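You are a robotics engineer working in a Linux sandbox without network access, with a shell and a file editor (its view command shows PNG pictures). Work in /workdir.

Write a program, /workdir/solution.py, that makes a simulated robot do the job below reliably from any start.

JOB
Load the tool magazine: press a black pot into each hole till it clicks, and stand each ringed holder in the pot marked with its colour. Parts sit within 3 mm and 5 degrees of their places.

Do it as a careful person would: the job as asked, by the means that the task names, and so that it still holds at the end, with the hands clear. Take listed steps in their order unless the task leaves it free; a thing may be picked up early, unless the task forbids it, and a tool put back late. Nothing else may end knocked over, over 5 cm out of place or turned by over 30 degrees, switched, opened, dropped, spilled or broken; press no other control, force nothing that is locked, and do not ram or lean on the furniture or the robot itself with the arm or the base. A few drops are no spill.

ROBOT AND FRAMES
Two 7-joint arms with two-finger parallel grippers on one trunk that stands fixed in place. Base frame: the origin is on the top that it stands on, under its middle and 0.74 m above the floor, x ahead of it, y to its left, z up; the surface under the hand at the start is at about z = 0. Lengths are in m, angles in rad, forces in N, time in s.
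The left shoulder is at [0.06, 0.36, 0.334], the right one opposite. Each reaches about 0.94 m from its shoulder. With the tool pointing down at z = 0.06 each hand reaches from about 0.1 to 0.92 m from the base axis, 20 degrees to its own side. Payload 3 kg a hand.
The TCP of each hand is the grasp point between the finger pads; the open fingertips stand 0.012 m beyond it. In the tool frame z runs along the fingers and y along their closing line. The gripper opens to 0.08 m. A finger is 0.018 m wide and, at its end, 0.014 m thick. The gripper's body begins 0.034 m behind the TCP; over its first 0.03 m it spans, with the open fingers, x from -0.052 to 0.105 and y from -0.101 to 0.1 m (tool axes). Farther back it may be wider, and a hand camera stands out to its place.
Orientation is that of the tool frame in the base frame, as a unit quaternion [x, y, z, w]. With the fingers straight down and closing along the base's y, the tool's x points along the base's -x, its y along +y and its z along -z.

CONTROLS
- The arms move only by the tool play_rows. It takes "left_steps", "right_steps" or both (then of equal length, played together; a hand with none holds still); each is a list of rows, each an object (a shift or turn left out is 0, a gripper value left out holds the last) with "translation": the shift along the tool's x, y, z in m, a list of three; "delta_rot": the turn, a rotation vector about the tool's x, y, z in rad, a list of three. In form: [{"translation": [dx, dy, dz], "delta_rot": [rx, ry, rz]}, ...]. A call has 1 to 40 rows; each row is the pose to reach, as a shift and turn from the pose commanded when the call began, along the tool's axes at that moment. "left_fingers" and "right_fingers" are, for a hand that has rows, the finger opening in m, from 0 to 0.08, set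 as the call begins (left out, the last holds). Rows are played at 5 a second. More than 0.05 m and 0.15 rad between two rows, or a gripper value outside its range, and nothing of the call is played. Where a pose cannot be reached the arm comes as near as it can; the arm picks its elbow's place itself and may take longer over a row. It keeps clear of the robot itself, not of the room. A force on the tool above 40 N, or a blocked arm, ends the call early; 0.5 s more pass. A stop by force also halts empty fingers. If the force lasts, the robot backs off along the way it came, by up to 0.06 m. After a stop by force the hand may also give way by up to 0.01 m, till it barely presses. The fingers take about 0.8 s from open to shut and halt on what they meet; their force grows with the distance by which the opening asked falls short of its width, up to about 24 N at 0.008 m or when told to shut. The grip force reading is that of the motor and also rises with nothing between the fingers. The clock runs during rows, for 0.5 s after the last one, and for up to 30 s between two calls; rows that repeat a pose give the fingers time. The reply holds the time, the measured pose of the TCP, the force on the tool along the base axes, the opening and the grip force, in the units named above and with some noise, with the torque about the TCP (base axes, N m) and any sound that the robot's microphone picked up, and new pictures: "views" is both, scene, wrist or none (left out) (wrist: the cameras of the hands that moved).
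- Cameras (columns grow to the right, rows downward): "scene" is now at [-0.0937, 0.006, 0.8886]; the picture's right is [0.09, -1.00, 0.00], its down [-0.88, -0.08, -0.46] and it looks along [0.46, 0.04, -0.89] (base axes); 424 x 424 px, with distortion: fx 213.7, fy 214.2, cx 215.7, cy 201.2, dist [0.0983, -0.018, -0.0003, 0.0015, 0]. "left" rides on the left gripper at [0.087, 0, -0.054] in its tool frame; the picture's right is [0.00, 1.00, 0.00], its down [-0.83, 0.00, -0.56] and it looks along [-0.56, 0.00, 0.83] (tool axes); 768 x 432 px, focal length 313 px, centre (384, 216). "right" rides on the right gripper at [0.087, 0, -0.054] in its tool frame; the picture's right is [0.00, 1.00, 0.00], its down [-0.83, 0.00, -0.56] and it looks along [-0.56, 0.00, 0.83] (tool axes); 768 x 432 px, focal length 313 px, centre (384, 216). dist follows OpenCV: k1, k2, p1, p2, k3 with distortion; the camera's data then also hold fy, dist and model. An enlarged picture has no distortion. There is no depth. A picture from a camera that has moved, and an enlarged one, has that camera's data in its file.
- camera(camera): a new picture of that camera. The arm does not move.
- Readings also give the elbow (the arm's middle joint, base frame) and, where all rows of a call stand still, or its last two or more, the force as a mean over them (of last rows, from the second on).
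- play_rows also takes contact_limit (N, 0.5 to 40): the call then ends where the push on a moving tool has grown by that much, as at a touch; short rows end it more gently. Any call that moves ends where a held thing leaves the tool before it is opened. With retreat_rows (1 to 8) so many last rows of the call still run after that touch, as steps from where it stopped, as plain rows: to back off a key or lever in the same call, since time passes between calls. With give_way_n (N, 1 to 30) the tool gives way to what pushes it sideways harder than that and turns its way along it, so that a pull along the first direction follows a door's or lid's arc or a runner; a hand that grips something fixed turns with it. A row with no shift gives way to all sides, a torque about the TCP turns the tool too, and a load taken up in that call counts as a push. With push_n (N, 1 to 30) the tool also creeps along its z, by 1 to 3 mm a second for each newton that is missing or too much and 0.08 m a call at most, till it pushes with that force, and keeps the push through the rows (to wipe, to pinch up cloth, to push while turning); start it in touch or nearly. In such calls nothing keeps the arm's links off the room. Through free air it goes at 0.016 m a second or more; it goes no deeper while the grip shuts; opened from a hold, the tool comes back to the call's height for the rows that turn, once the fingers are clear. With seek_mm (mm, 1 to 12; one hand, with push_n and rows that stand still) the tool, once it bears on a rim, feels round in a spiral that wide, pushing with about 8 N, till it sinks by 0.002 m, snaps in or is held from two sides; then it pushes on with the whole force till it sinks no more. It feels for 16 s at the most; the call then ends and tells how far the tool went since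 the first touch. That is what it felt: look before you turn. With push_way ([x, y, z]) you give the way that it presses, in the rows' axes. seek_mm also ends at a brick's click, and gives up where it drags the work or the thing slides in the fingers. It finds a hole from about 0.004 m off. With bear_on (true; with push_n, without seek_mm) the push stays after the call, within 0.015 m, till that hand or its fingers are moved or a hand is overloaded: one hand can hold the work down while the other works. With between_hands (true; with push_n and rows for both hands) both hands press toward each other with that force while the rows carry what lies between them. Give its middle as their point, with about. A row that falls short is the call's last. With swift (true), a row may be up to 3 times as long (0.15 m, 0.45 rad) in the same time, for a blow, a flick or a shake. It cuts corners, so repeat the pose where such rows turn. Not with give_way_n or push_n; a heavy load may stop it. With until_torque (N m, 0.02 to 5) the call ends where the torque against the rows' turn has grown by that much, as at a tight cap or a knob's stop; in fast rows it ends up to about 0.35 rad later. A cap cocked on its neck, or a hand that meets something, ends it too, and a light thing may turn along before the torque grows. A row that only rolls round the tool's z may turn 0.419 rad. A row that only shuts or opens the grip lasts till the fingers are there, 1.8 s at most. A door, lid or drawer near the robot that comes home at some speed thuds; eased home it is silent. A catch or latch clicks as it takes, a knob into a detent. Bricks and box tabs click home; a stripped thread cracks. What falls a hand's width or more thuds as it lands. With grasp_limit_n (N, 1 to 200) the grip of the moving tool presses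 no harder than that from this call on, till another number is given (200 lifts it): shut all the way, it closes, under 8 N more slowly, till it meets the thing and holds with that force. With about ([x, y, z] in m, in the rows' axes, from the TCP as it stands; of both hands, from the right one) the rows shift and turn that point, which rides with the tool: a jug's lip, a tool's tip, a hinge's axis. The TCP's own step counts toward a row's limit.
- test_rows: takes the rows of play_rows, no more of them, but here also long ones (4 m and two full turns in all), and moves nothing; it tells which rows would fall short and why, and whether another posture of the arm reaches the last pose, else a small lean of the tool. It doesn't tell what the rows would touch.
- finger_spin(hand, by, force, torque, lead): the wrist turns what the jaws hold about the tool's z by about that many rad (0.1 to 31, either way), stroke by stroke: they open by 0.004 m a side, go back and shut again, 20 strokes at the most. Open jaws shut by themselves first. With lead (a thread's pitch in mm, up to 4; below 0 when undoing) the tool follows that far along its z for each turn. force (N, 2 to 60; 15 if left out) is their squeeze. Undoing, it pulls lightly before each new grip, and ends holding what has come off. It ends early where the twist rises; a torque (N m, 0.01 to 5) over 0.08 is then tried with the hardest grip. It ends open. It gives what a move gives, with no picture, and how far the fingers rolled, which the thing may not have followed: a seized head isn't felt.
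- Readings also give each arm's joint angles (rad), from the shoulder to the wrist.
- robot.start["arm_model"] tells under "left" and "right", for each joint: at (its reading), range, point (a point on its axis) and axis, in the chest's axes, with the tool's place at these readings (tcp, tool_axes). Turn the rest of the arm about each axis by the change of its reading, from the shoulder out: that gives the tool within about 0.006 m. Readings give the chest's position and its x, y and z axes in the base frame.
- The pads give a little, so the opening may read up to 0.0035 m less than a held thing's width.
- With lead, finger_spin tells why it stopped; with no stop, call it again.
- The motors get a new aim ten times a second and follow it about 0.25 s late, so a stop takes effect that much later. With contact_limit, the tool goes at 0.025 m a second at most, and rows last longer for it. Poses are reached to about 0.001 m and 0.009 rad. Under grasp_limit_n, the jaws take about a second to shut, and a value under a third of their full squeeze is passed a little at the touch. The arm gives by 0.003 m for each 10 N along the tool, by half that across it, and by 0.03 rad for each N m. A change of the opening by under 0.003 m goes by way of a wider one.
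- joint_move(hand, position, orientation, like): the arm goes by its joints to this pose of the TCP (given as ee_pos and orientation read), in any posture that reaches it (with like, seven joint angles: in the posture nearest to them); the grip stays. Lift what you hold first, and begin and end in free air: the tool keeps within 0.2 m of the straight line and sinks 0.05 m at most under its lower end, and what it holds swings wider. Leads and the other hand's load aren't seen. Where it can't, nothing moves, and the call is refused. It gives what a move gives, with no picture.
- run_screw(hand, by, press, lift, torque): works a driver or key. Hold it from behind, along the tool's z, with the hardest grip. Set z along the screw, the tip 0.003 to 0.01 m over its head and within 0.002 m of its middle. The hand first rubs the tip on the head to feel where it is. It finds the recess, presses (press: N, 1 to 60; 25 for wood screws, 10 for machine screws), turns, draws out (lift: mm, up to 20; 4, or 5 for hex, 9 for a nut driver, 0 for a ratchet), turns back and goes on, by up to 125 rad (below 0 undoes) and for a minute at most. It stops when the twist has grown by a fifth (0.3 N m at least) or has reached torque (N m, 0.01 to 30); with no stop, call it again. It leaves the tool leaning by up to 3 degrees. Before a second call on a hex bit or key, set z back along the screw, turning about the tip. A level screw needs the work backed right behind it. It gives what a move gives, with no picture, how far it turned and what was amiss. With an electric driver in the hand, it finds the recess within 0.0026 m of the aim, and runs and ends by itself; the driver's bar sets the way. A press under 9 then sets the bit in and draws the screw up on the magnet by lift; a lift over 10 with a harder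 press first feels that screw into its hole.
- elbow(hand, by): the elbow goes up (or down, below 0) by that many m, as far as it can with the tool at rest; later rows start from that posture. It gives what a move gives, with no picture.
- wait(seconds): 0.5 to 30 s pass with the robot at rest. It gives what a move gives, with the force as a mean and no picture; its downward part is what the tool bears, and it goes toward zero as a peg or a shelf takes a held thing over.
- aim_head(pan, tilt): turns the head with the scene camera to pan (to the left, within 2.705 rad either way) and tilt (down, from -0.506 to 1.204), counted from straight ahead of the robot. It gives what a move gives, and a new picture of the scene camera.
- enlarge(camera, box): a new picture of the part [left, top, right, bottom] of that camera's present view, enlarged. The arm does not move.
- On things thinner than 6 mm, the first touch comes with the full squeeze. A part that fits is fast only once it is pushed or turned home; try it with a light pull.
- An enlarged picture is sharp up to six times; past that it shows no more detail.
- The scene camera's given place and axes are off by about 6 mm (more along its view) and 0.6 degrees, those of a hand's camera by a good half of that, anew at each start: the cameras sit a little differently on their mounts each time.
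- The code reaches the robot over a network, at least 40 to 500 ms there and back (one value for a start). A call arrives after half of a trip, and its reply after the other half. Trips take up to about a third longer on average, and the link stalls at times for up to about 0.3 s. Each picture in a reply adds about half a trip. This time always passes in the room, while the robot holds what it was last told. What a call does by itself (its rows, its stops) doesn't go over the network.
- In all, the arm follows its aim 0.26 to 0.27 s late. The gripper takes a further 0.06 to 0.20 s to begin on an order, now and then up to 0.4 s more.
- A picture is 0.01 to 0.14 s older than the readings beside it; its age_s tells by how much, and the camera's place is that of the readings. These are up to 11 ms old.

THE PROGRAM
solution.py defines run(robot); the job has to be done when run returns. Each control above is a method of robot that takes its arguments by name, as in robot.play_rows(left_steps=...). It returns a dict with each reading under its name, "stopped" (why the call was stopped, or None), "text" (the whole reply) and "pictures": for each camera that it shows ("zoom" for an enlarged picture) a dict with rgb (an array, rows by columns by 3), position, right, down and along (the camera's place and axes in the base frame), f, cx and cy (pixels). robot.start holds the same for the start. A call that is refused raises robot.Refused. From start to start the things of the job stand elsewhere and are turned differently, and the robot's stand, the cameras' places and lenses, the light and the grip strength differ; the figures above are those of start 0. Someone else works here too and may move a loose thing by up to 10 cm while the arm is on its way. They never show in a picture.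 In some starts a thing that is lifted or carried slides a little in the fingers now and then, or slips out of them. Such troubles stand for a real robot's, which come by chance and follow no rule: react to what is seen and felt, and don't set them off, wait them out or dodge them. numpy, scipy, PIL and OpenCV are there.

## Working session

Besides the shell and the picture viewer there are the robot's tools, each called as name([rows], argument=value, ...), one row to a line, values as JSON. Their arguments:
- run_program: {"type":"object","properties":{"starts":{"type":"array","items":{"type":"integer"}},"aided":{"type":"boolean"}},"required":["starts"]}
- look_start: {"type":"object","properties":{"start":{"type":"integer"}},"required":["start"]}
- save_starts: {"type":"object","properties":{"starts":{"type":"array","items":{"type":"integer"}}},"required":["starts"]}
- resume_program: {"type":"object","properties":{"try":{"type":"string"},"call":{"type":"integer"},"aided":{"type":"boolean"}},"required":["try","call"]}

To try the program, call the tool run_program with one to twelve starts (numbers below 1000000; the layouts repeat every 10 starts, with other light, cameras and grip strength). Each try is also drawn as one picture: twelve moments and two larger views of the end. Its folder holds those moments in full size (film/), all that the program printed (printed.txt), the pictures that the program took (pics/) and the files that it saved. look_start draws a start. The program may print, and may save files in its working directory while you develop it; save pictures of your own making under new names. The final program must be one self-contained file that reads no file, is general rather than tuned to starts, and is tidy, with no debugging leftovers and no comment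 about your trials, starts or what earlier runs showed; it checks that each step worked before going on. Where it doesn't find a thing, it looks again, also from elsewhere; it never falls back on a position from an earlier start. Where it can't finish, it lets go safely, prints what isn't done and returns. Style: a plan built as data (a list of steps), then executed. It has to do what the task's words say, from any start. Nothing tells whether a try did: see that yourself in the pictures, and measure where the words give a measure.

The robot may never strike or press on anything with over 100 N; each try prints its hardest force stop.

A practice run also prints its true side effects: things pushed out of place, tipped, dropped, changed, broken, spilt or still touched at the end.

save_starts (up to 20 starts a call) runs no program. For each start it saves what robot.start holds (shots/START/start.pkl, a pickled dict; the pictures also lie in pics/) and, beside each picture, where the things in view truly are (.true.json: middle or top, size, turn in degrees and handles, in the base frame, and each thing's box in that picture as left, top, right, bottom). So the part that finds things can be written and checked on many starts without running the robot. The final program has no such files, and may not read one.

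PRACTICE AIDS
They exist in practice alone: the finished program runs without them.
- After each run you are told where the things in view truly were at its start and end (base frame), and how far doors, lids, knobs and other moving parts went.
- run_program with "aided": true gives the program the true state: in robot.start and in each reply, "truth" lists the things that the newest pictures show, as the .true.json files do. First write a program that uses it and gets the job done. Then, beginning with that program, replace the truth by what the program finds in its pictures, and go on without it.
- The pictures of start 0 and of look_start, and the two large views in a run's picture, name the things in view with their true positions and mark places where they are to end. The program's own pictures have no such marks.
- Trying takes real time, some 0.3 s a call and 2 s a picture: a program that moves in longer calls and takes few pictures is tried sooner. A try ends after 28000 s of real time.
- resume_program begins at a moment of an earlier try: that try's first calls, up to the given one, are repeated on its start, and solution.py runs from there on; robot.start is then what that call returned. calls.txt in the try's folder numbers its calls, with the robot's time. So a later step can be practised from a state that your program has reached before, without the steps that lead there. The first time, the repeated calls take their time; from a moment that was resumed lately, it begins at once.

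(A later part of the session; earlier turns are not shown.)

```bash
cd /workdir && cat t20.py t37.py t34.py ed.py; grep -n "def blobs" -A32 src/d_parts.py
```

```text
exec(open('dv.py').read())
# initial detection offline for hooks runs
for R in sys.argv[1:]:
    R='runs/'+R+'/'
    sc=sorted(glob.glob(R+'scene*.pk'))[0]; n=int(sc[-7:-3]); S=lscene(sc); S.loose=[]
    fs=[f for f in sorted(glob.glob(R+'0*.png')) if int(f[-8:-4])<=n]
    vs=[hv(f) for f in fs]
    ov=[]
    for side in('left','right'):
        mine=[v for v in vs if v.d['side']==side]
        later=[f for f in sorted(glob.glob(R+'0*.png')) if int(f[-8:-4])>n and pickle.load(open(f[:-4]+'.pkl','rb'))['side']==side]
        cam=hv(later[0]).camera
        for v in mine[:4]: v.camera=cam; v.remount(cam.mount); ov.append(v)
    t=time.time(); miss=S.update(ov,[])
    print(R,[m.name for m in miss],round(time.time()-t,1),[(p.shape.name,p.foot.round(3).tolist(),round(np.degrees(p.tilt))) for p in S.loose if p.tilt>.1 or p.foot[2]>.012])
    es=[terr(ov[-1],p)[0] for p in S.loose]; print('   maxerr',np.abs([e for e in es if e is not None]).max(0).round(4))
exec(open('dv.py').read())
def dbg(S,vs,miss):
    layers = {z: [view.flattened(z) for view in vs] for z in (0.025, 0.035, 0.046, 0.058, 0.07, 0.082)}
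    for sh in miss:
        c=np.array([t['centre'] for v in vs for t in v.d['truth'] if sh.name in t['name']][0])
        print(c,[(i,b.round(3).tolist(),S.may_hold(b,sh)) for i,b in enumerate(blobs(layers,sh,likeness)) if norm((b-c)[:2])<.05])
        for h in sum(S.hints(layers,sh,1),[]):
            if norm((h-c)[:2])<.05:
                s=fit_any_way(vs,sh,h,S.near(h,0)); print('  ',h.round(3),s.part.middle.round(3),s.part.axis.round(2),round(s.sureness,2),s.seen,S.is_borne(s.part))
# initial detection offline for hooks runs
for R in sys.argv[1:]:
    R='runs/'+R+'/'
    sc=sorted(glob.glob(R+'scene*.pk'))[0]; n=int(sc[-7:-3]); S=lscene(sc); S.loose=[]
    fs=[f for f in sorted(glob.glob(R+'0*.png')) if int(f[-8:-4])<=n]
    vs=[hv(f) for f in fs]
    ov=[]
    for side in('left','right'):
        mine=[v for v in vs if v.d['side']==side]
        later=[f for f in sorted(glob.glob(R+'0*.png')) if int(f[-8:-4])>n and pickle.load(open(f[:-4]+'.pkl','rb'))['side']==side]
        cam=hv(later[0]).camera
        for v in mine[:4]: v.camera=cam; v.remount(cam.mount); ov.append(v)
    t=time.time(); miss=S.update(ov,[]); dbg(S,ov,miss)
    print(R,[m.name for m in miss],round(time.time()-t,1),[(p.shape.name,p.foot.round(3).tolist(),round(np.degrees(p.tilt))) for p in S.loose if p.tilt>.1 or p.foot[2]>.012])
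    es=[terr(ov[-1],p)[0] for p in S.loose]; print('   maxerr',np.abs([e for e in es if e is not None]).max(0).round(4))
# offline re-run of all recorded searches for a lost part
exec(open('dv.py').read())
from multiprocessing import Pool
def events(R):
    out=[]
    for l in open(f'runs/{R}/log.txt'):
        m=re.match(r'#(\d+) .*UPDATE missing (.*?) (\d+) views',l)
        if m and int(m[1])>40: out.append((R,int(m[1]),int(m[3])))
    return out
def setup(R,n,k):
    fs=[f for f in sorted(glob.glob(f'runs/{R}/[01]*.png')) if int(f[-8:-4])<=n][-k:]; vs=[hv(f) for f in fs]
    S=lscene(f'runs/{R}/scene{n:04d}.pk'); S.board=lscene(sorted(glob.glob(f'runs/{R}/scene*.pk'))[0]).board
    S.loose=vs[0].loose; S.loaded={(SH(a),b) for a,b in vs[0].d['loaded']}
    return S,vs
def one(e):
    S,vs=setup(*e)
    if e[2]==13 and e[0]<'019': vs=vs[:4]+vs[-4:]
    elif e[2]==13: return
    if e[2]>13: return
    if vs[0].held: return
    want=S.missing([])
    if not want: return
    old=S.parts(); t=time.time(); miss=S.update(vs,[]); t=time.time()-t
    new=[p for p in S.parts() if not any(o.shape is p.shape and norm(o.middle-p.middle)<.015 for o in old)]
    def d(p):
        e,tl=terr(vs[-1],p); return f"{p.shape.name}{(p.middle*1000).round().astype(int)}t{np.degrees(p.tilt):.0f}"+('' if e is None else f'/{tl} e{norm(e)*1000:.0f}')+' s%.2f n%d'%fit_part(vs,p,.002,.02,S.near(p.middle))[1:]
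    return f"{e[0][1:3]}_{e[0][9:]} #{e[1]} v{e[2]} {t:.0f}s {'MISS '+','.join(m.name for m in miss) if miss else ''} "+'; '.join(map(d,new))
if __name__=='__main__':
    E=[e for R in sorted(sum((glob.glob('runs/'+a) for a in sys.argv[1:]),[])) for e in events(R[5:])]
    with Pool(2) as P:
        for r in P.imap(one,E):
            if r: print(re.sub(r' +',' ',r))
def sub(p,a,b,n=1):
    p='/workdir/src/'+p if not p.startswith('/') else p
    s=open(p).read(); assert s.count(a)>=1,(p,a); assert n!=1 or s.count(a)==1,('many',a); open(p,'w').write(s.replace(a,b))
def span(p,a,z,b):
    p='/workdir/src/'+p if not p.startswith('/') else p
    s=open(p).read(); i=s.index(a); j=s.index(z,i+1) if z else len(s); open(p,'w').write(s[:i]+b+s[j:])
183:def blobs(layers, shape, rating):
184-    """Places where the pictures agree on a small patch that is rated like the shape, the clearest first."""
185-    responses = []
186-    for flats in layers.values():
187-        alike = consensus(flats, lambda rgb, camera: rating(rgb, shape, camera))
188-        response = zone_mean(alike, disc_kernel(0.021)) - zone_mean(alike, disc_kernel(0.04, 0.029))
189-        goes_on = cv2.dilate(zone_mean(alike, disc_kernel(0.013)), disc_kernel(0.044, 0.038))
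190-        responses.append(response if shape is POT else response * (1 - 0.85 * goes_on))
191-    best, heights = np.max(responses, 0), np.array(list(layers))[np.argmax(responses, 0)]
192-    peaks = (best == cv2.dilate(best, disc_kernel(0.02))) & (best > 0.02)
193-    order = np.argsort(-best[peaks])
194-    return (table_grid(0.0)[peaks] + np.outer(heights[peaks], UP))[order]
195-
196-
197-def resting(shape, middle, axis):
198-    """The part with its middle here, raised if it would sink into the table."""
199-    part = Part(shape, middle - shape.middle * axis, axis)
200-    return part._replace(foot=part.foot - UP * min(part.skin()[:, 2].min(), 0))
201-
202-
203-def best_of(sightings):
204-    return max(sightings, key=lambda sighting: sighting.sureness)
205-
206-
207-def fit_standing(views, shape, spot, others):
208-    """Fit a part that stands, or nearly so, to a patch of its colour."""
209-    sighting = fit_part(views, resting(shape, spot - 0.003 * UP, UP), (0.004, 0.004, 0.008), 0.08, others)
210-    if sighting.sureness > 0.3:
211-        sighting = fit_part(views, resting(shape, sighting.part.middle, sighting.part.axis), 0.003, 0.05, others)
212-        upright = fit_part(views, resting(shape, sighting.part.middle, UP), 0.003, 0.02, others)
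213-        sighting = best_of([upright, sighting])
214-    return sighting
215-
```

```bash
cd /workdir && cat src/a_base.py src/b_arm.py
```

```text
"""Load the tool magazine: click a pot into each hole, then stand each holder in its pot.

The hand cameras are first calibrated on the magazine's colour dots. Each part is then found,
measured from close by, gripped, measured again in the fingers, and set in by feel.
Lengths are in m, angles in rad, forces in N.
"""
import re
from collections import Counter, namedtuple
from contextlib import suppress
from itertools import product

import cv2
import numpy as np
from scipy.ndimage import gaussian_filter1d
from scipy.optimize import least_squares
from scipy.spatial.transform import Rotation

# ---------------------------------------------------------------------------- geometry

UP = np.array([0.0, 0.0, 1.0])
TOOL_DOWN = np.diag([-1.0, 1.0, -1.0])
Pose = namedtuple("Pose", "at axes")


class Trouble(Exception):
    """A step did not work; it may be tried again after a new look at the table."""


class Snag(Trouble):
    """A step did not work, but nothing is out of place; it may be tried again at once."""


class Blocked(Trouble):
    """A step cannot be begun as things are; it may be possible after another."""


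def norm(v):
    return np.linalg.norm(v, axis=-1)


def unit(v):
    v = np.asarray(v, float)
    return v / np.maximum(norm(v), 1e-12)[..., None]


def level(angle):
    """Horizontal unit vectors with these headings."""
    return np.stack([np.cos(angle), np.sin(angle), np.zeros_like(angle)], -1)


def around(count):
    return np.arange(count) * 2 * np.pi / count


def wrap(angle):
    return (angle + np.pi) % (2 * np.pi) - np.pi


def turn(vector):
    return Rotation.from_rotvec(vector).as_matrix()


def turn_of(matrix):
    return Rotation.from_matrix(matrix).as_rotvec()


def angle_between(a, b):
    return np.arctan2(norm(np.cross(a, b)), np.dot(a, b))


def swing(a, b):
    """The smallest rotation vector that takes direction a to direction b."""
    pivot = np.cross(a, b)
    if norm(pivot) < 1e-9:
        pivot = np.cross(a, [0.0, 1.0, 0.0] if abs(a[1]) < 0.9 else [1.0, 0.0, 0.0])
    return unit(pivot) * angle_between(a, b)


def tool_axes(heading, lean, axis=UP):
    """Tool axes that close across an axis; the hand leans off it toward heading, camera on top."""
    side = turn(swing(UP, axis)) @ level(float(heading))
    x = np.sin(lean) * axis - np.cos(lean) * side
    z = -np.cos(lean) * axis - np.sin(lean) * side
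    return np.stack([x, np.cross(z, x), z], 1)


def shifted(pose, by):
    return Pose(pose.at + by, pose.axes)


def at_height(pose, z):
    return shifted(pose, UP * (z - pose.at[2]))


# ---------------------------------------------------------------------------- the things

DISC_TOP, DISC_UNDERSIDE, DISC_RADIUS = 0.044, 0.028, 0.142
HOLE_CIRCLE = 0.105
DOT_CIRCLE, DOT_RADIUS, DOT_RISE = 0.066, 0.0125, 0.0005
MARK_INSIDE, MARK_ANGLE = 0.132, 0.21  # inner radius and half the arc of the colour marks on the rim
RING_LOW, RING_HIGH, RING_RADIUS = 0.039, 0.047, 0.0187
POT_TOP, BORE_RADIUS = 0.026, 0.0157
POT_SLOPE = 0.25  # of the axis of a pot that lies on its side
PAD_AHEAD, PALM_BEHIND = 0.004, 0.034
FINGERTIP = np.array([0.009, 0.0, 0.012])  # a corner of it in the tool frame

# lean: angle between the hand and the part's axis; height: of the pads' middle over the part's foot.
Grip = namedtuple("Grip", "lean height width cost")
AWKWARD = 10.0  # the cost of a grip that is only used where no other is left
# sections: (low, high, radius at low, radius at high); seat: its foot over the disc's top when in place.
Shape = namedtuple("Shape", "name sections middle seat grips")


def grips_across(height, width, leans, cost=0.0):
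    return tuple(Grip(np.radians(lean), height, width, cost + 1 + abs(lean - 54) / 60) for lean in leans)


def holder_shape(name, nose_top, top, nose_wide, nose_narrow, cutter):
    sections = ((0.0, 0.02, 0.014, 0.015), (0.02, RING_LOW, 0.0195, 0.02),
                (RING_LOW, RING_HIGH, RING_RADIUS, RING_RADIUS),
                (RING_HIGH, nose_top, nose_wide, nose_narrow), (nose_top, top, cutter, cutter))
    long_cutter = top - nose_top > 0.038
    from_above = Grip(0.0, top + 0.002 - PALM_BEHIND - PAD_AHEAD, 2 * nose_narrow + 0.002, 3.0 * long_cutter)
    return Shape(name, sections, 0.043, -0.010, (
        from_above, *grips_across(0.037, 0.04, (54, 48, 62, 70, 80, 90, 105, 120, -90)),
        *grips_across(0.009, 0.029, (70, 90, 115, -90), AWKWARD),
        *grips_across(nose_top - 0.012, 2 * nose_narrow + 0.004, (70, 90, 115, -90), AWKWARD)))


POT = Shape("pot", ((0.0, 0.016, 0.02, 0.02), (0.016, POT_TOP, 0.024, 0.024)), 0.021, -0.016, (
    Grip(0.0, 0.0267, 0.048, 0.0), *grips_across(0.029, 0.048, (20,)),
    *grips_across(0.021, 0.048, (48, 54, 70, 100, -76), 1.0), *grips_across(0.002, 0.04, (150, -135), 1.0)))
HOLDERS = {shape.name: shape for shape in (
    holder_shape("red", 0.078, 0.114, 0.0117, 0.0093, 0.0045),
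    holder_shape("teal", 0.086, 0.114, 0.0093, 0.0062, 0.0016),
    holder_shape("yellow", 0.073, 0.105, 0.0104, 0.0083, 0.0035),
    holder_shape("purple", 0.091, 0.128, 0.0106, 0.0071, 0.0025),
    holder_shape("green", 0.077, 0.116, 0.0125, 0.0102, 0.0055),
    holder_shape("orange", 0.071, 0.112, 0.0087, 0.0066, 0.0020),
    holder_shape("blue", 0.088, 0.116, 0.0113, 0.0082, 0.0035),
    holder_shape("pink", 0.083, 0.102, 0.0085, 0.0054, 0.0013),
    holder_shape("white", 0.074, 0.100, 0.0097, 0.0073, 0.0025))}
COLOURS = list(HOLDERS)


class Part(namedtuple("Part", "shape foot axis")):
    """A pot or a holder: where the middle of its foot is, and which way its axis points."""

    def point(self, height):
        return self.foot + height * self.axis

    @property
    def middle(self):
        return self.point(self.shape.middle)

    @property
    def tilt(self):
        return angle_between(self.axis, UP)

    def at_height(self, z):
        return self._replace(foot=np.r_[self.foot[:2], z])

    def seen_from(self, pose):
        return Part(self.shape, (self.foot - pose.at) @ pose.axes, self.axis @ pose.axes)

    def carried_to(self, pose):
        return Part(self.shape, pose.at + pose.axes @ self.foot, pose.axes @ self.axis)

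    def skin(self):
        """Points all over its surface."""
        rings = []
        for low, high, first, last in self.shape.sections:
            for share in np.linspace(0, 1, 2 + int((high - low) / 0.012)):
                radius = first + share * (last - first)
                rings.append(radius * level(around(16 if radius > 0.013 else 6)) + UP * (low + share * (high - low)))
        return self.foot + np.vstack(rings) @ turn(swing(UP, self.axis)).T

    def distance(self, points):
        """How far points are from its surface (below 0 inside)."""
        along = (points - self.foot) @ self.axis
        out = norm(points - self.foot - along[..., None] * self.axis)
        best = np.inf
        for low, high, first, last in self.shape.sections:
            a = np.maximum(low - along, along - high)
            r = out - np.interp(along, (low, high), (first, last))
            best = np.minimum(best, np.where((a > 0) & (r > 0), np.hypot(a, r), np.maximum(a, r)))
        return best


class Magazine(namedtuple("Magazine", "centre heading")):
    """The middle of the disc's top and the heading of its first hole."""

    def spots(self, radius, rise=0.0):
        return self.centre + radius * level(self.heading + around(len(COLOURS))) + UP * rise

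    def dots(self):
        return self.spots(DOT_CIRCLE, DOT_RISE)

    def webs(self):
        """The spots of bare disc between the holes."""
        return self._replace(heading=self.heading + np.pi / len(COLOURS)).spots(HOLE_CIRCLE)

    def seated(self, shape, hole):
        return Part(shape, self.spots(HOLE_CIRCLE, shape.seat)[hole], UP)

    def skin(self):
        top = [radius * level(around(int(radius * 450) + 1)) + UP * 0.005 * (radius < 0.03)
               for radius in np.linspace(0, DISC_RADIUS, 11)]
        rim = DISC_RADIUS * level(around(128))
        return self.centre + np.vstack([*top[:-1], rim, rim + UP * (DISC_UNDERSIDE - DISC_TOP)])


# ---------------------------------------------------------------------------- the arms

CAMERA_AT = np.array([0.087, 0.0, -0.054])
CAMERA_ALONG = np.array([-0.5618, 0.0, 0.8272])
CAMERA_LEAN = 0.597  # with the hand leaning so far, its camera looks straight down
CORNERS = np.array(list(product((-1, 1), repeat=3)))
FOREARM_RADIUS = 0.065
WRIST_BULGE = 0.065  # how much wider the forearm is at its end, along the wrist's hinge
MIDLINE = 0.05  # the y that parts the arms' halves of the table
RIGHT_LIMIT = -0.60  # the arms stay left of this y, as a wall runs along the table's right side
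BACK_LIMIT = -0.02  # the elbows stay ahead of this x, as a fence stands behind the robot


def hand_boxes(opening):
    """The hand as boxes in the tool frame: their middles and half sizes."""
    half = opening / 2
    spans = [((-0.020, 0.020), (-0.103, 0.103), (-0.110, -PALM_BEHIND)),  # palm
             ((-0.052, -0.020), (-0.017, 0.017), (-0.083, -0.042)),  # box behind the palm
             ((0.076, 0.106), (-0.014, 0.014), (-0.084, -0.050)),  # camera
             ((0.020, 0.113), (-0.014, 0.014), (-0.098, -0.072)),  # camera arm
             ((-0.030, 0.030), (-0.103, 0.103), (-0.152, -0.085)),  # cable and handle
             ((-0.045, 0.045), (-0.045, 0.045), (-0.260, -0.104))]  # wrist
    for sign in (-1, 1):
        spans += [((-0.009, 0.009), (sign * half, sign * (half + 0.014)), (-0.006, 0.012)),
                  ((-0.010, 0.010), (sign * (half + 0.008), sign * (half + 0.020)), (-0.016, -0.006)),
                  ((-0.011, 0.011), (sign * (half + 0.012), sign * (half + 0.027)), (-PALM_BEHIND, -0.016))]
    spans = np.array(spans)
    return spans.mean(2), np.abs(spans[..., 1] - spans[..., 0]) / 2


def fills(load, opening):
    """Whether a part, given in the tool frame, is as wide between the pads as the fingers are open."""
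    middle = load.point((PAD_AHEAD * UP - load.foot) @ load.axis)[1]
    pad = product(np.linspace(-0.008, 0.008, 5), [middle + opening / 2], np.linspace(-0.004, 0.011, 5))
    return abs(load.distance(np.array(list(pad))).min()) < 0.0025


def stacked(poses):
    return np.array([pose.at for pose in poses]), np.array([pose.axes for pose in poses])


def hand_gap(poses, opening, points, load=None):
    """For each pose, the smallest gap between the hand (with its load) and the points, table or wall."""
    at, axes = stacked(poses)
    middles, halves = hand_boxes(opening)
    corners = (middles[:, None] + halves[:, None] * CORNERS).reshape(-1, 3)
    gaps = ((axes[:, 1:] @ corners.T).min(2) + at[:, 1:] - (RIGHT_LIMIT, 0.0)).min(1, initial=0.03)
    if load is not None:
        corners = np.vstack([corners, load.skin()[::3]])
    for k in range(len(poses)):
        reach = at[k] + corners @ axes[k].T
        near = ((points > reach.min(0) - 0.03) & (points < reach.max(0) + 0.03)).all(1)
        if near.any():
            local = (points[near] - at[k]) @ axes[k]
            gaps[k] = min(gaps[k], norm(np.maximum(np.abs(local[:, None] - middles) - halves, 0)).min())
            if load is not None:
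                gaps[k] = min(gaps[k], load.distance(local).min())
    return gaps


class Arm:
    """One arm: its kinematics, its moves and its latest readings."""

    def __init__(self, robot, side):
        self.robot, self.side, self.reply = robot, side, robot.start
        model = robot.start["arm_model"][side]
        chest, chest_axes = np.array(robot.start["chest position"]), np.array(robot.start["chest axes"])
        self.joints_at, self.limits = np.array(model["at"]), np.array(model["range"])
        self.pivots = chest + np.array(model["point"]) @ chest_axes
        self.hinges = unit(np.array(model["axis"]) @ chest_axes)
        self.tool = Pose(chest + np.array(model["tcp"]) @ chest_axes, (np.array(model["tool_axes"]) @ chest_axes).T)
        self.shoulder = self.pivots[0]
        self.outward = np.sign(self.shoulder[1])
        self.aim = self.pose
        self.fingers = 0.08
        self.load = self.gripped = None  # the part in the fingers, in the tool frame: now, and as it was gripped
        self.misses = 0  # how often this load has failed to go home
        self.way_out = UP
        self.heard = []  # the sounds of the pots' catches, each with where the hand was
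        self.camera = Camera()

    @property
    def pose(self):
        return Pose(np.array(self.reply[self.side + "_ee_pos"], float),
                    Rotation.from_quat(self.reply[self.side + "_orientation"]).as_matrix())

    @property
    def opening(self):
        return self.reply[self.side + "_opening"]

    @property
    def joints(self):
        return np.array(self.reply[self.side + "_joint angles"])

    @property
    def force(self):
        return np.array(self.reply[self.side + "_force"])

    def bearing(self, at):
        return np.arctan2(at[..., 1] - self.shoulder[1], at[..., 0] - self.shoulder[0])

    def attitude(self, pose):
        """The tool's tilt (two numbers) and its heading, unwrapped round the middle of the wrist's range."""
        tilt = swing(-UP, pose.axes[:, 2])
        flat = turn(-tilt) @ pose.axes @ TOOL_DOWN
        middle = self.bearing(pose.at) - self.outward * np.pi / 4
        return np.r_[tilt[:2], middle + wrap(np.arctan2(flat[1, 0], flat[0, 0]) - middle)]

    def forward(self, joints):
        """Joint points, joint axes and the tool's place and axes for rows of joint angles."""
        axes, shift = np.tile(np.eye(3), (len(joints), 1, 1)), np.zeros((len(joints), 3))
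        pivots, hinges = [], []
        for pivot, hinge, angle in zip(self.pivots, self.hinges, (joints - self.joints_at).T):
            pivots.append(axes @ pivot + shift)
            hinges.append(axes @ hinge)
            axes = axes @ turn(angle[:, None] * hinge)
            shift = pivots[-1] - axes @ pivot
        return np.stack(pivots, 1), np.stack(hinges, 1), axes @ self.tool.at + shift, axes @ self.tool.axes

    def solve(self, poses, spare=0.1):
        """Elbow-up postures: whether each pose is in reach with an angle to spare, the joints' points and angles."""
        at, axes = stacked(poses)
        bearing = self.bearing(at)
        joints = np.tile([0.0, 0.2, 0.0, 2.1, 0.0, 1.0, 0.0], (len(poses), 1))
        joints[:, 0] = -self.outward * bearing
        joints[:, 6] = self.outward * (np.array([self.attitude(pose)[2] for pose in poses]) - bearing)
        for _ in range(25):
            pivots, hinges, now_at, now_axes = self.forward(joints)
            error = np.hstack([at - now_at, 0.3 * turn_of(axes @ now_axes.transpose(0, 2, 1))])
            slope = np.concatenate([np.cross(hinges, now_at[:, None] - pivots), 0.3 * hinges], 2)
            slope[:, 2] = 0
            step = np.linalg.solve(slope @ slope.transpose(0, 2, 1) + 2e-4 * np.eye(7), slope @ error[..., None])[..., 0]
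            joints += step / np.maximum(1, np.abs(step).max(1, keepdims=True) / 0.4)
        inside = ((joints > self.limits[:, 0] + spare) & (joints < self.limits[:, 1] - 0.7 * spare)).all(1)
        twist = np.abs(joints[:, 4]) + spare
        steady = (joints[:, 5] > 0.02 + spare) | ((twist < 0.6) & (joints[:, 3] < 2.65 - spare))
        bent = (joints[:, 3] > 0.65 + spare) & (twist < 2.1)
        own_side = self.outward * (at[:, 1] - MIDLINE) > -0.24
        in_room = np.minimum(pivots[:, 5, 1] - 0.07 - RIGHT_LIMIT, pivots[:, 3, 0] - BACK_LIMIT) > 0.1 * spare
        return inside & steady & bent & own_side & in_room & (norm(error) < 0.002), pivots, joints

    def gaps(self, poses, opening, points, load=None, spare=0.1):
        """For each pose the smallest gap of hand, load and forearm; -1 where it is out of reach."""
        reached, pivots, joints = self.solve(poses, spare)
        gaps = np.full(len(poses), -1.0)
        if reached.any():
            gaps[reached] = hand_gap([poses[k] for k in np.flatnonzero(reached)], opening, points, load)
        hinges = self.forward(joints)[1][:, 5]
        for k, bulge in product(np.flatnonzero(gaps > 0), (-WRIST_BULGE, WRIST_BULGE)):
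            wrist = pivots[k, 5] + bulge * hinges[k]
            offset, forearm = points[points[:, 2] > wrist[2] - 0.1] - wrist, pivots[k, 3] - wrist
            share = np.clip(offset @ forearm / (forearm @ forearm), 0, 1)
            gaps[k] = min(gaps[k], norm(offset - share[:, None] * forearm).min(initial=wrist[2]) - FOREARM_RADIUS)
        return gaps

    def between(self, route, step, twist=0.13):
        """Poses along a route in steps no longer than these, the first pose left out."""
        poses = []
        for start, end in zip(route, route[1:]):
            first, last = self.attitude(start), self.attitude(end)
            change = norm(last[:2] - first[:2]) + abs(last[2] - first[2])
            count = int(max(norm(end.at - start.at) / step, change / twist)) + 1
            for share in np.arange(1, count + 1) / count:
                now = first + share * (last - first)
                poses.append(Pose(start.at + share * (end.at - start.at),
                                  turn(np.r_[now[:2], 0]) @ turn(UP * now[2]) @ TOOL_DOWN))
        return poses

    def play(self, poses, fingers=None, **options):
        """Play the poses as rows; gives why the arm stopped early, or None."""
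        if fingers is not None:
            self.fingers = options[self.side + "_fingers"] = float(np.clip(fingers, 0, 0.08))
        while poses:
            rows = []
            for pose in poses[:40]:
                twist = turn_of(self.aim.axes.T @ pose.axes)
                if norm(twist) > 2.8:
                    break
                rows.append({"translation": ((pose.at - self.aim.at) @ self.aim.axes).tolist(),
                             "delta_rot": twist.tolist()})
            try:
                self.reply = self.robot.play_rows(**{self.side + "_steps": rows}, **options)
            except self.robot.Refused as refusal:
                raise Trouble(f"a move was refused: {refusal}") from refusal
            lowest = min(self.aim.at, self.pose.at, key=lambda at: at[2])
            self.heard += [(sound, lowest) for sound in re.findall("snap|pop", str(self.reply.get("heard")))]
            stopped = self.reply["stopped"]
            self.aim, poses = self.pose if stopped else poses[len(rows) - 1], poses[len(rows):]
            if self.load and "left the tool" in str(stopped):
                self.set_fingers(0.0)
            if self.load and self.opening < 0.0018:
                name, self.load, self.misses = self.load.shape.name, None, 0
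                raise Trouble(f"the {name} part slipped from the fingers")
            if stopped:
                return stopped
        return None

    def move(self, *route, fingers=None, step=0.045):
        """Go through free air along the route; in several legs if the forearm twists far, which lets the elbow sag."""
        corners = [pose for pose in route[:-1] for _ in range(2)]
        poses = self.between([self.aim, *corners, route[-1]], step)
        twisted = np.abs(np.diff(self.solve([self.aim, *poses])[2][:, 4])).cumsum()
        cuts = np.searchsorted(twisted, np.linspace(0, twisted[-1], int(twisted[-1] / 1.1) + 2)[1:-1])
        for first, last in zip([0, *cuts], [*cuts, None]):
            self.raise_elbow()
            if stopped := self.play(poses[first:last], fingers):
                raise Trouble(f"the {self.side} arm was {stopped}")
        miss = self.pose.at - self.aim.at
        if norm(miss) > 0.008:
            self.aim = self.pose
            raise Trouble(f"the {self.side} arm fell short by {norm(miss) * 1000:.0f} mm")
        twist = turn_of(self.pose.axes @ self.aim.axes.T)
        self.aim = Pose(self.aim.at + 0.5 * miss, turn(0.3 * twist) @ self.aim.axes)

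    def settle(self, pose):
        """Go to a pose nearby and correct what is left of the error."""
        for _ in range(3):
            self.move(pose, step=0.02)
            if norm(self.pose.at - pose.at) < 0.0008:
                break

    def feel(self, pose, limit=5.0, step=0.003):
        """Go slowly toward a pose; tells whether something was touched on the way."""
        return bool(self.play(self.between([self.aim, pose], step), contact_limit=limit))

    def sweep(self, pose, points):
        """Go by the joints to the elbow-up posture for a pose, if that keeps clear of the points; tells if it did."""
        reached, _, joints = self.solve([pose], spare=0.0)
        way = self.forward(np.linspace(self.joints, joints[0], 60))[2:]
        if not reached[0] or hand_gap(list(map(Pose, *way)), self.opening, points, self.load).min() < 0.025:
            return False
        try:
            self.reply = self.robot.joint_move(hand=self.side, position=pose.at.tolist(), like=joints[0].tolist(),
                                               orientation=Rotation.from_matrix(pose.axes).as_quat().tolist())
        except self.robot.Refused:
            return False
        self.aim = self.pose
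        return True

    def elbow_sags(self):
        return norm(self.solve([self.pose])[1][0, 3] - self.reply[self.side + "_elbow"]) > 0.1

    def raise_elbow(self):
        if self.elbow_sags():
            with suppress(self.robot.Refused):
                self.reply = self.robot.elbow(hand=self.side, by=0.15)

    def straighten(self, points):
        """Bring the arm back to its elbow-up posture if it has drifted from it."""
        if self.elbow_sags() or np.abs(self.solve([self.pose])[2][0] - self.joints).max() > 0.75:
            self.sweep(self.pose, points)
            self.raise_elbow()

    def press(self, poses, **options):
        """Play the poses while pushing down."""
        self.play([self.aim, self.aim, *poses], push_n=10, push_way=(-UP @ self.aim.axes).tolist(), **options)
        self.aim = self.pose

    def relax(self):
        """Give way to what pushes the tool sideways or up."""
        push = np.r_[self.force[:2], max(self.force[2] - 2, 0)]
        if norm(push) > 1.5:
            self.play([shifted(self.aim, unit(push) * min(0.0003 * norm(push), 0.0015))])

    def set_fingers(self, opening):
        self.play([self.aim] * 3, opening)

    def look(self):
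        picture = self.robot.camera(camera=self.side)["pictures"][self.side]
        return View(picture, self.camera, self.pose, self.opening)
```

```bash
cd /workdir && cat src/g_job.py
```

```text
# ---------------------------------------------------------------------------- the job

# (x, y from the midline toward the arm's own side, lean) of the hand for pictures of its half of the table
SURVEY = ((0.40, 0.47, CAMERA_LEAN), (0.65, 0.47, 0.3), (0.65, 0.14, 0.3), (0.46, 0.20, CAMERA_LEAN))
WIDER_SURVEY = ((0.52, 0.02, CAMERA_LEAN), (0.56, 0.32, CAMERA_LEAN), (0.54, 0.50, CAMERA_LEAN),
                (0.30, 0.50, 0.75), (0.34, 0.34, 0.75))
# (heading, lean, distance) of the hand for pictures of the magazine
ROUND_THE_MAGAZINE = ((0.0, 0.55, 0.33), (-0.9, 0.0, 0.3), (1.3, 0.3, 0.3), (2.6, 0.0, 0.3))
TRIES = 10

Step = namedtuple("Step", "words shape hole side")


class Job:
    """Carries out a plan."""

    def __init__(self, robot, plan):
        self.robot, self.plan, self.scene = robot, plan, Scene()
        self.arms = {side: Arm(robot, side) for side in ("left", "right")}
        self.overviews = {}
        self.catches = {}  # for each hole, the last sound of its catch
        self.tries = Counter()
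        self.surveys = 0

    # ---- getting about

    def travel(self, arm, goals, fingers=None):
        """Go to the first of the goals to which there is a clear way; gives its index."""
        opening, points = max(fingers or 0.0, arm.opening), self.scene.obstacles()
        arm.straighten(points)
        for by_joints, (index, goal) in product((False, True), enumerate(goals)):
            if by_joints:
                self.rise(arm)
                any(arm.sweep(at_height(goal, z), points) for z in (0.3, 0.25, LOOK_HEIGHT))
            if route := plan_route(self.scene, arm, goal, opening):
                arm.way_out = UP
                arm.move(*route, fingers=fingers, step=0.03 if arm.load else 0.045)
                arm.straighten(points)
                return index
        raise Trouble(f"there is no clear way for the {arm.side} arm")

    def rise(self, arm):
        """Back out from among the things, as far as the arm reaches."""
        if arm.aim.at[2] < LOOK_HEIGHT - 0.01:
            way = arm.between([arm.aim, backed_off(arm.aim, UP if arm.load else arm.way_out)], 0.01)
            reached = np.flatnonzero(arm.solve(way, spare=0.0)[0])
            arm.move(way[reached[-1] if len(reached) else -1], step=0.025)

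    def lift(self, arm, slide=np.zeros(3)):
        """Slide the load so far and raise it to the height at which it is carried."""
        freed = shifted(arm.aim, slide)
        rise = CARRY_HEIGHT - arm.load.carried_to(freed).skin()[:, 2].min()
        if rise > 0.012:
            arm.move(freed, shifted(freed, rise * UP), step=0.02)

    def park(self, arm):
        rest = Pose(np.array([0.42, MIDLINE + 0.5 * arm.outward, 0.33]), tool_axes(0, 0.3))
        if differs(arm.aim, rest, 0.02, 0.1):
            self.rise(arm)
            self.travel(arm, [rest])

    def other(self, arm):
        return next(other for other in self.arms.values() if other is not arm)

    # ---- looking about

    def pictures(self, arm, poses):
        self.park(self.other(arm))
        self.rise(arm)
        views = []
        for pose, gap in zip(poses, arm.gaps(poses, 0.08, self.scene.obstacles(), arm.load)):
            if gap > GOOD_GAP:
                self.travel(arm, [pose], None if arm.load else 0.08)
                views.append(arm.look())
                if arm.load:
                    views[-1].hide(arm.load.carried_to(arm.pose))
        return views

    def table_pictures(self, arm, spots):
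        """Pictures from above, each time from somewhat different places."""
        self.surveys += 1
        shift = 0.02 * level(2.4 * self.surveys) + [0, MIDLINE, 0]
        farthest = 0.52 if arm.load else np.inf
        return self.pictures(arm, [Pose(shift + [min(x, farthest), y * arm.outward, 0.31], tool_axes(0, lean))
                                   for x, y, lean in spots])

    def magazine_pictures(self, arm):
        poses = []
        for heading, lean, distance in ROUND_THE_MAGAZINE:
            axes = tool_axes(-arm.outward * heading, lean)
            poses.append(Pose(self.scene.magazine.centre - axes @ (CAMERA_AT + distance * CAMERA_ALONG), axes))
        return self.pictures(arm, poses)

    def calibrate(self, arm):
        """Find the magazine, and learn from it how the arm's camera sits and shows colours."""
        for spots in (SURVEY, SURVEY + WIDER_SURVEY, SURVEY + WIDER_SURVEY):
            overview = self.overviews[arm.side] = self.table_pictures(arm, spots)
            self.scene.magazine = next(filter(None, map(spot_magazine, reversed(overview))), self.scene.magazine)
            close = self.magazine_pictures(arm) if self.scene.magazine else []
            spotted = [(view, magazine) for view in close if (magazine := spot_magazine(view))]
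            if len(spotted) > 1:
                learn_paints(*zip(*spotted))
                self.scene.magazine, agree, in_sight = fit_magazine(close + overview, spotted[0][1], calibrate=True)
                if agree > 0.7 * in_sight:
                    return
        raise Trouble("the magazine was not found")

    def survey(self, arm):
        """Look for all loose parts, from more and more places while one is missing."""
        views, held = [], [it.load for it in self.arms.values() if it.load]
        for who, spots in product((arm, self.other(arm)), (SURVEY, WIDER_SURVEY)):
            new = self.table_pictures(who, spots)
            if spots is SURVEY and not held:
                self.overviews[who.side] = new
                self.scene.map_table(sum(self.overviews.values(), []))
            views += new + self.magazine_pictures(who) if spots is SURVEY else new
            if not self.scene.update(views, held) or held:
                return
        self.scene.mirages.clear()

    def check_surroundings(self, view, target):
        """Make sure that the loose parts in a picture have not been moved."""
        for part in self.scene.loose:
            if part is not target and norm(part.middle - view.at) < 0.38:
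                sighting = fit_part([view], part, 0.005, others=self.scene.near(part.middle))
                if sighting.seen > 45 and sighting.sureness < 0.4:
                    raise Trouble(f"a {part.shape.name} part is no longer where it was")

    def measure(self, part, views):
        """Measure a loose part anew."""
        scene = self.scene
        sighting = fit_part(views, part, (0.004, 0.004, 0.003), others=scene.near(part.middle))
        latest = fit_part(views[-1:], sighting.part, 0.002, 0.02, scene.near(part.middle))
        scene.loose = [other for other in scene.loose if other is not part]
        if (sighting.seen > 20 and sighting.sureness < 0.42) or (latest.seen > 20 and latest.sureness < 0.33):
            scene.mirages.append(part)
            raise Trouble(f"the {part.shape.name} part is no longer where it was")
        scene.loose.append(squared(sighting.part))
        return scene.loose[-1]

    def measure_load(self, arm, in_doubt=False):
        """See how the part sits in the fingers; gives the picture. One that has slid out of sight is to be put down."""
        view = arm.look()
        sighting = fit_load(view, arm.gripped, arm.pose, arm.opening, 0.003)
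        if sighting.sureness < LIKELY or in_doubt:
            swivelled = fit_load(view, arm.gripped, arm.pose, arm.opening, 0.1)
            plain = angle_between(swivelled.part.axis, sighting.part.axis) > 0.1
            if swivelled.sureness > max(0.4, sighting.sureness + (0.03 if in_doubt else 0.15 if plain else 1.0)):
                sighting, arm.gripped = swivelled, swivelled.part.seen_from(arm.pose)
        if sighting.sureness > 0.33:
            arm.load = sighting.part.seen_from(arm.pose)
        elif not fills(arm.load, arm.opening):
            arm.load = lowered(arm.gripped, arm.pose, slides(arm.gripped, arm.pose, arm.opening)[-1])
            arm.misses = max(arm.misses, MISSES)
        return view

    # ---- handling a part

    def pick(self, step, insist):
        """Take up a part for the step, with insist by any means; gives the arm that holds it."""
        scene, own = self.scene, self.arms[step.side]
        seat = scene.magazine.seated(step.shape, step.hole)
        parts = sorted((it for it in scene.loose if it.shape is step.shape), key=lambda it: norm(it.foot - seat.foot))
        insist |= all(part.tilt > 0.5 and norm(part.middle - scene.magazine.centre) < 0.24 for part in parts)
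        pairs = list(product((own, self.other(own))[:1 + insist], parts))
        for dearest in (AWKWARD, np.inf)[:1 + insist]:
            for arm, part in pairs:
                if choice := plan_pick(scene, arm, part, step.hole, dearest):
                    self.grasp(arm, part, *choice, wary=self.tries[step] < 2)
                    return arm
            for arm, part in pairs if insist and (self.tries[step] < TRIES / 2 or dearest > AWKWARD) else ():
                if choice := plan_drag(scene, arm, part, dearest):
                    self.drag(arm, part, *choice)
                    raise Trouble("its part had to be pulled clear first")
        raise Blocked("there is no room for the hand" if parts else "its part was not found")

    def approach(self, arm, stance, fingers):
        """Go to where the way into a stance begins; gives a picture from there."""
        self.park(self.other(arm))
        self.travel(arm, [backed_off(stance.pose, stance.way_out)], fingers)
        arm.way_out = stance.way_out
        return arm.look()

    def drag(self, arm, planned, stance, shift):
        """Press on a part and pull it along, for as long as the fingertips stay on it."""
        part = self.measure(planned, [self.approach(arm, stance, 0.05)])
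        pose = shifted(stance.pose, part.middle - planned.middle)
        arm.move(shifted(pose, 0.02 * stance.way_out), fingers=0.0, step=0.02)
        if arm.feel(shifted(pose, -0.008 * stance.way_out), 4.0):
            touch = arm.pose
            for pose in arm.between([touch, shifted(touch, shift)], 0.016):
                if arm.pose.at[2] > touch.at[2] - 0.005:
                    arm.press(arm.between([arm.aim, at_height(pose, arm.aim.at[2])], 0.006))
            arm.relax()

    def grasp(self, arm, planned, grip, stance, wary):
        """Close in on a part, measuring it on the way, grip it and lift it."""
        load = held_with(planned.shape, grip)
        self.scene.failed_grips.append(stance.pose)
        part, views = planned, [self.approach(arm, stance, grip.width + FINGER_ROOM)]
        if wary:
            self.check_surroundings(views[0], part)
        for out in (0.06, 0.008, 0.0):
            part = self.measure(part, views)
            pose = pose_holding(load, part, stance.pose.axes)
            if differs(pose, stance.pose, 0.007, 0.07):
                raise Snag(f"the {part.shape.name} part is not quite where it was thought to be")
            if out > 0.02:
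                arm.move(shifted(pose, out * stance.way_out), step=0.03)
            elif arm.feel(shifted(pose, out * stance.way_out), 4.0, 0.005) and norm(arm.pose.at - pose.at) > 0.003:
                raise Trouble("the hand touched something on its way to the part")
            if out:
                views.append(arm.look())
        arm.set_fingers(0.0)
        if not grip.width - 0.007 < arm.opening < grip.width + 0.004:
            arm.set_fingers(grip.width + FINGER_ROOM)
            raise Trouble(f"the fingers did not close on the {part.shape.name} part")
        self.scene.loose.pop()
        self.scene.failed_grips.pop()
        held = part.seen_from(arm.pose)
        arm.load = arm.gripped = held._replace(foot=held.foot * (1, 0, 1), axis=unit(held.axis * (1, 0, 1)))
        self.lift(arm, plan_lift(self.scene, part))
        self.measure_load(arm)

    def line_up(self, arm, place):
        """Hold the load exactly over its place; gives the pose in which it would be there."""
        for _ in range(4):
            view, goal = self.measure_load(arm), place.part
            if place.hole is not None:
                if not self.scene.refit_magazine([view], [arm.load.carried_to(arm.pose)]):
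                    raise Trouble("the magazine is no longer where it was")
                goal = self.scene.magazine.seated(goal.shape, place.hole)
            pose = pose_holding(arm.load, goal, arm.pose.axes)
            over = shifted(pose, HOVER * UP)
            if differs(over, arm.pose, 0.015, 0.1):
                raise Snag(f"the {goal.shape.name} part has shifted in the fingers")
            close = not differs(at_height(over, arm.pose.at[2]), arm.pose, 0.003, 0.03)
            arm.settle(over)
            if close:
                return pose
        raise Snag("the part could not be lined up")

    def is_latched(self, hole):
        """Whether the last thing heard from the hole's catch was its click."""
        for arm in self.arms.values():
            for sound, at in arm.heard:
                self.catches[norm(self.scene.magazine.spots(HOLE_CIRCLE) - at).argmin()] = sound
            arm.heard = []
        return self.catches.get(hole) == "snap"

    def set_in(self, arm, pose, hole):
        """Lower the load into the hole by feel and press till the pot's catch clicks; tells whether it went in."""
        def short():
            return arm.pose.at[2] - pose.at[2]

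        is_pot = arm.load.shape is POT
        if is_pot and self.is_latched(hole):
            del self.catches[hole]
        arm.feel(shifted(pose, -0.008 * UP), 5.0 if is_pot else 3.5)
        if short() > (0.006 if is_pot else 0.011) and not (is_pot and self.is_latched(hole)):
            arm.press([], seek_mm=4)
        elif short() > 0.003 and not is_pot:
            arm.relax()
            arm.feel(at_height(arm.aim, pose.at[2]), 7.0, 0.002)
        if short() > (0.01 if is_pot else 0.014):
            return False
        for force in (9.0, 11.0, 13.0):
            if not self.is_latched(hole):
                arm.relax()
                arm.feel(shifted(arm.aim, -0.008 * UP), force, 0.001)
        return True

    def set_down(self, arm, pose):
        """Lower a part onto the table; tells whether it met it at about the right height."""
        return arm.feel(shifted(pose, -0.05 * UP), 3.5) and arm.pose.at[2] < pose.at[2] + 0.014

    def let_go(self, arm):
        arm.relax()
        part, arm.load, arm.misses = arm.load.carried_to(arm.pose), None, 0
        self.scene.loose.append(part)
        arm.set_fingers(arm.opening + FINGER_ROOM - 0.002)
        self.rise(arm)
        return part

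    def put(self, arm, step):
        """Put the load in its seat, or else where it can be taken up better."""
        self.lift(arm)
        scene, carried = self.scene, arm.load.carried_to(arm.pose)
        place, options = deliveries(scene, arm, carried, step.hole, [(arm.load, arm.opening)], scene.obstacles())
        if not place:
            raise Trouble("there is no room to put the part down")
        heading = arm.attitude(arm.aim)[2]
        choices = sorted(options[0], key=lambda it: it.cost + 0.4 * abs(it.heading - heading))[:5]
        stance = choices[self.travel(arm, [shifted(it.pose, HOVER * UP) for it in choices])]
        pose = self.line_up(arm, place)
        if not (self.set_down(arm, pose) if place.hole is None else self.set_in(arm, pose, place.hole)):
            self.lift(arm)
            self.measure_load(arm, in_doubt=True)
            raise Snag(f"the {step.shape.name} part did not go home")
        arm.way_out = stance.way_out
        arm.load = arm.load.carried_to(arm.pose).at_height(place.part.foot[2]).seen_from(arm.pose)
        part = self.let_go(arm)
        part = self.measure(part, [arm.look()])
        if place.hole == step.hole:
            if not scene.is_seated(part, step.hole):
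                raise Trouble(f"the {step.shape.name} part did not stay in its place")
            scene.loose.pop()
            scene.loaded.add((step.shape, step.hole))

    # ---- the plan

    def is_done(self, step):
        return (step.shape, step.hole) in self.scene.loaded

    def carrier(self):
        return next((arm for arm in self.arms.values() if arm.load), None)

    def attempt(self, step, insist):
        """Work at a step until it is done, is blocked or has been tried too often."""
        while step in self.open_steps():
            try:
                self.put(self.carrier() or self.pick(step, insist), step)
            except Blocked as reason:
                print(f"Putting off: {step.words} ({reason}).")
                return
            except Trouble as trouble:
                print(f"Trying again: {step.words} ({trouble}).")
                self.persist(self.recover, not isinstance(trouble, Snag))
            self.tries[step] += 1
            if not self.carrier():
                self.check_catches()
        self.empty_hands()

    def persist(self, action, *arguments):
        """Do something that is harmless to repeat, until it works."""
        for _ in range(3):
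            try:
                return action(*arguments)
            except Trouble as trouble:
                print(f"Once more ({trouble}).")
        return action(*arguments)

    def recover(self, look_again):
        """Get clear and, if need be, see where things are now."""
        arm = self.carrier() or min(self.arms.values(), key=lambda it: it.aim.at[2])
        arm.misses += bool(arm.load)
        if look_again:
            arm.set_fingers(arm.fingers)
            if arm.load:
                self.measure_load(arm, in_doubt=True)
            self.survey(arm)
        elif not arm.load:
            self.rise(arm)

    def empty_hands(self):
        if arm := self.carrier():
            arm.feel(shifted(arm.aim, -UP * arm.load.carried_to(arm.pose).skin()[:, 2].min()), 3.5)
            self.let_go(arm)

    def inspect(self):
        """Look at the loaded magazine from all sides; what is not in its place counts as loose again."""
        scene = self.scene
        views = self.magazine_pictures(self.arms["left"])
        scene.refit_magazine(views)
        for shape, hole in [it for it in scene.loaded if it[0] is not POT]:
            seat = scene.magazine.seated(shape, hole)
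            sighting = fit_part(views, seat, 0.005, 0.08, scene.near(seat.middle))
            if sighting.sureness < 0.42 or not scene.is_seated(sighting.part, hole):
                scene.loaded.remove((shape, hole))
                scene.loose.append(sighting.part)

    def check_catches(self):
        """If a catch has popped open, the uppermost part in its hole has to be pressed in anew."""
        scene = self.scene
        for hole, shape in enumerate(HOLDERS.values()):
            if (POT, hole) in scene.loaded and not self.is_latched(hole):
                top = shape if (shape, hole) in scene.loaded else POT
                if not is_taken(scene.magazine.seated(shape, hole).middle, scene.loose, 0.0):
                    scene.loaded.remove((top, hole))
                    scene.loose.append(scene.magazine.seated(top, hole))

    def open_steps(self):
        return [step for step in self.plan if not self.is_done(step) and self.tries[step] < TRIES
                and (step.shape is POT or (POT, step.hole) in self.scene.loaded)]

    def nearness(self, step):
        """Orders the steps so that no part has to be carried past those that are already loaded."""
        return self.scene.magazine.spots(HOLE_CIRCLE)[step.hole, 1] * self.arms[step.side].outward

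    def advance(self, steps):
        """Work at the first of these steps that can be begun; tells whether there was one."""
        for insist in (False, True):
            before = self.open_steps()
            waiting = [step for step in steps if step in before]
            for step in waiting:
                self.attempt(step, insist)
                if self.open_steps() != before:
                    return True
            if waiting and not insist:
                self.persist(self.survey, self.arms[waiting[0].side])
        return False

    def execute(self):
        for arm in self.arms.values():
            self.persist(self.calibrate, arm)
        overviews = sum(self.overviews.values(), [])
        self.scene.map_table(overviews)
        if self.scene.update(overviews, []):
            self.persist(self.survey, self.arms["right"])
        for _ in range(3):
            for steps in ([step for step in self.plan if step.shape is POT], sorted(self.plan, key=self.nearness)):
                while self.advance(steps):
                    pass
            before = len(self.scene.loaded)
            self.persist(self.inspect)
            if len(self.scene.loaded) == before:
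                break

    def finish(self):
        self.empty_hands()
        for arm in self.arms.values():
            self.persist(self.park, arm)


def build_plan():
    pots = [Step(f"press a pot into the {colour} hole till it clicks", POT, hole, "right")
            for hole, colour in enumerate(COLOURS)]
    holders = [Step(f"stand the {colour}-ringed holder in its pot", HOLDERS[colour], hole, "left")
               for hole, colour in enumerate(COLOURS)]
    return pots + holders


def run(robot):
    plan = build_plan()
    job = Job(robot, plan)
    for stage in (job.execute, job.finish):
        try:
            stage()
        except Trouble as trouble:
            print(f"Stopping: {trouble}.")
    undone = [step.words for step in plan if not job.is_done(step)]
    print("Not done: " + "; ".join(undone) + "." if undone else "The magazine is loaded.")
```

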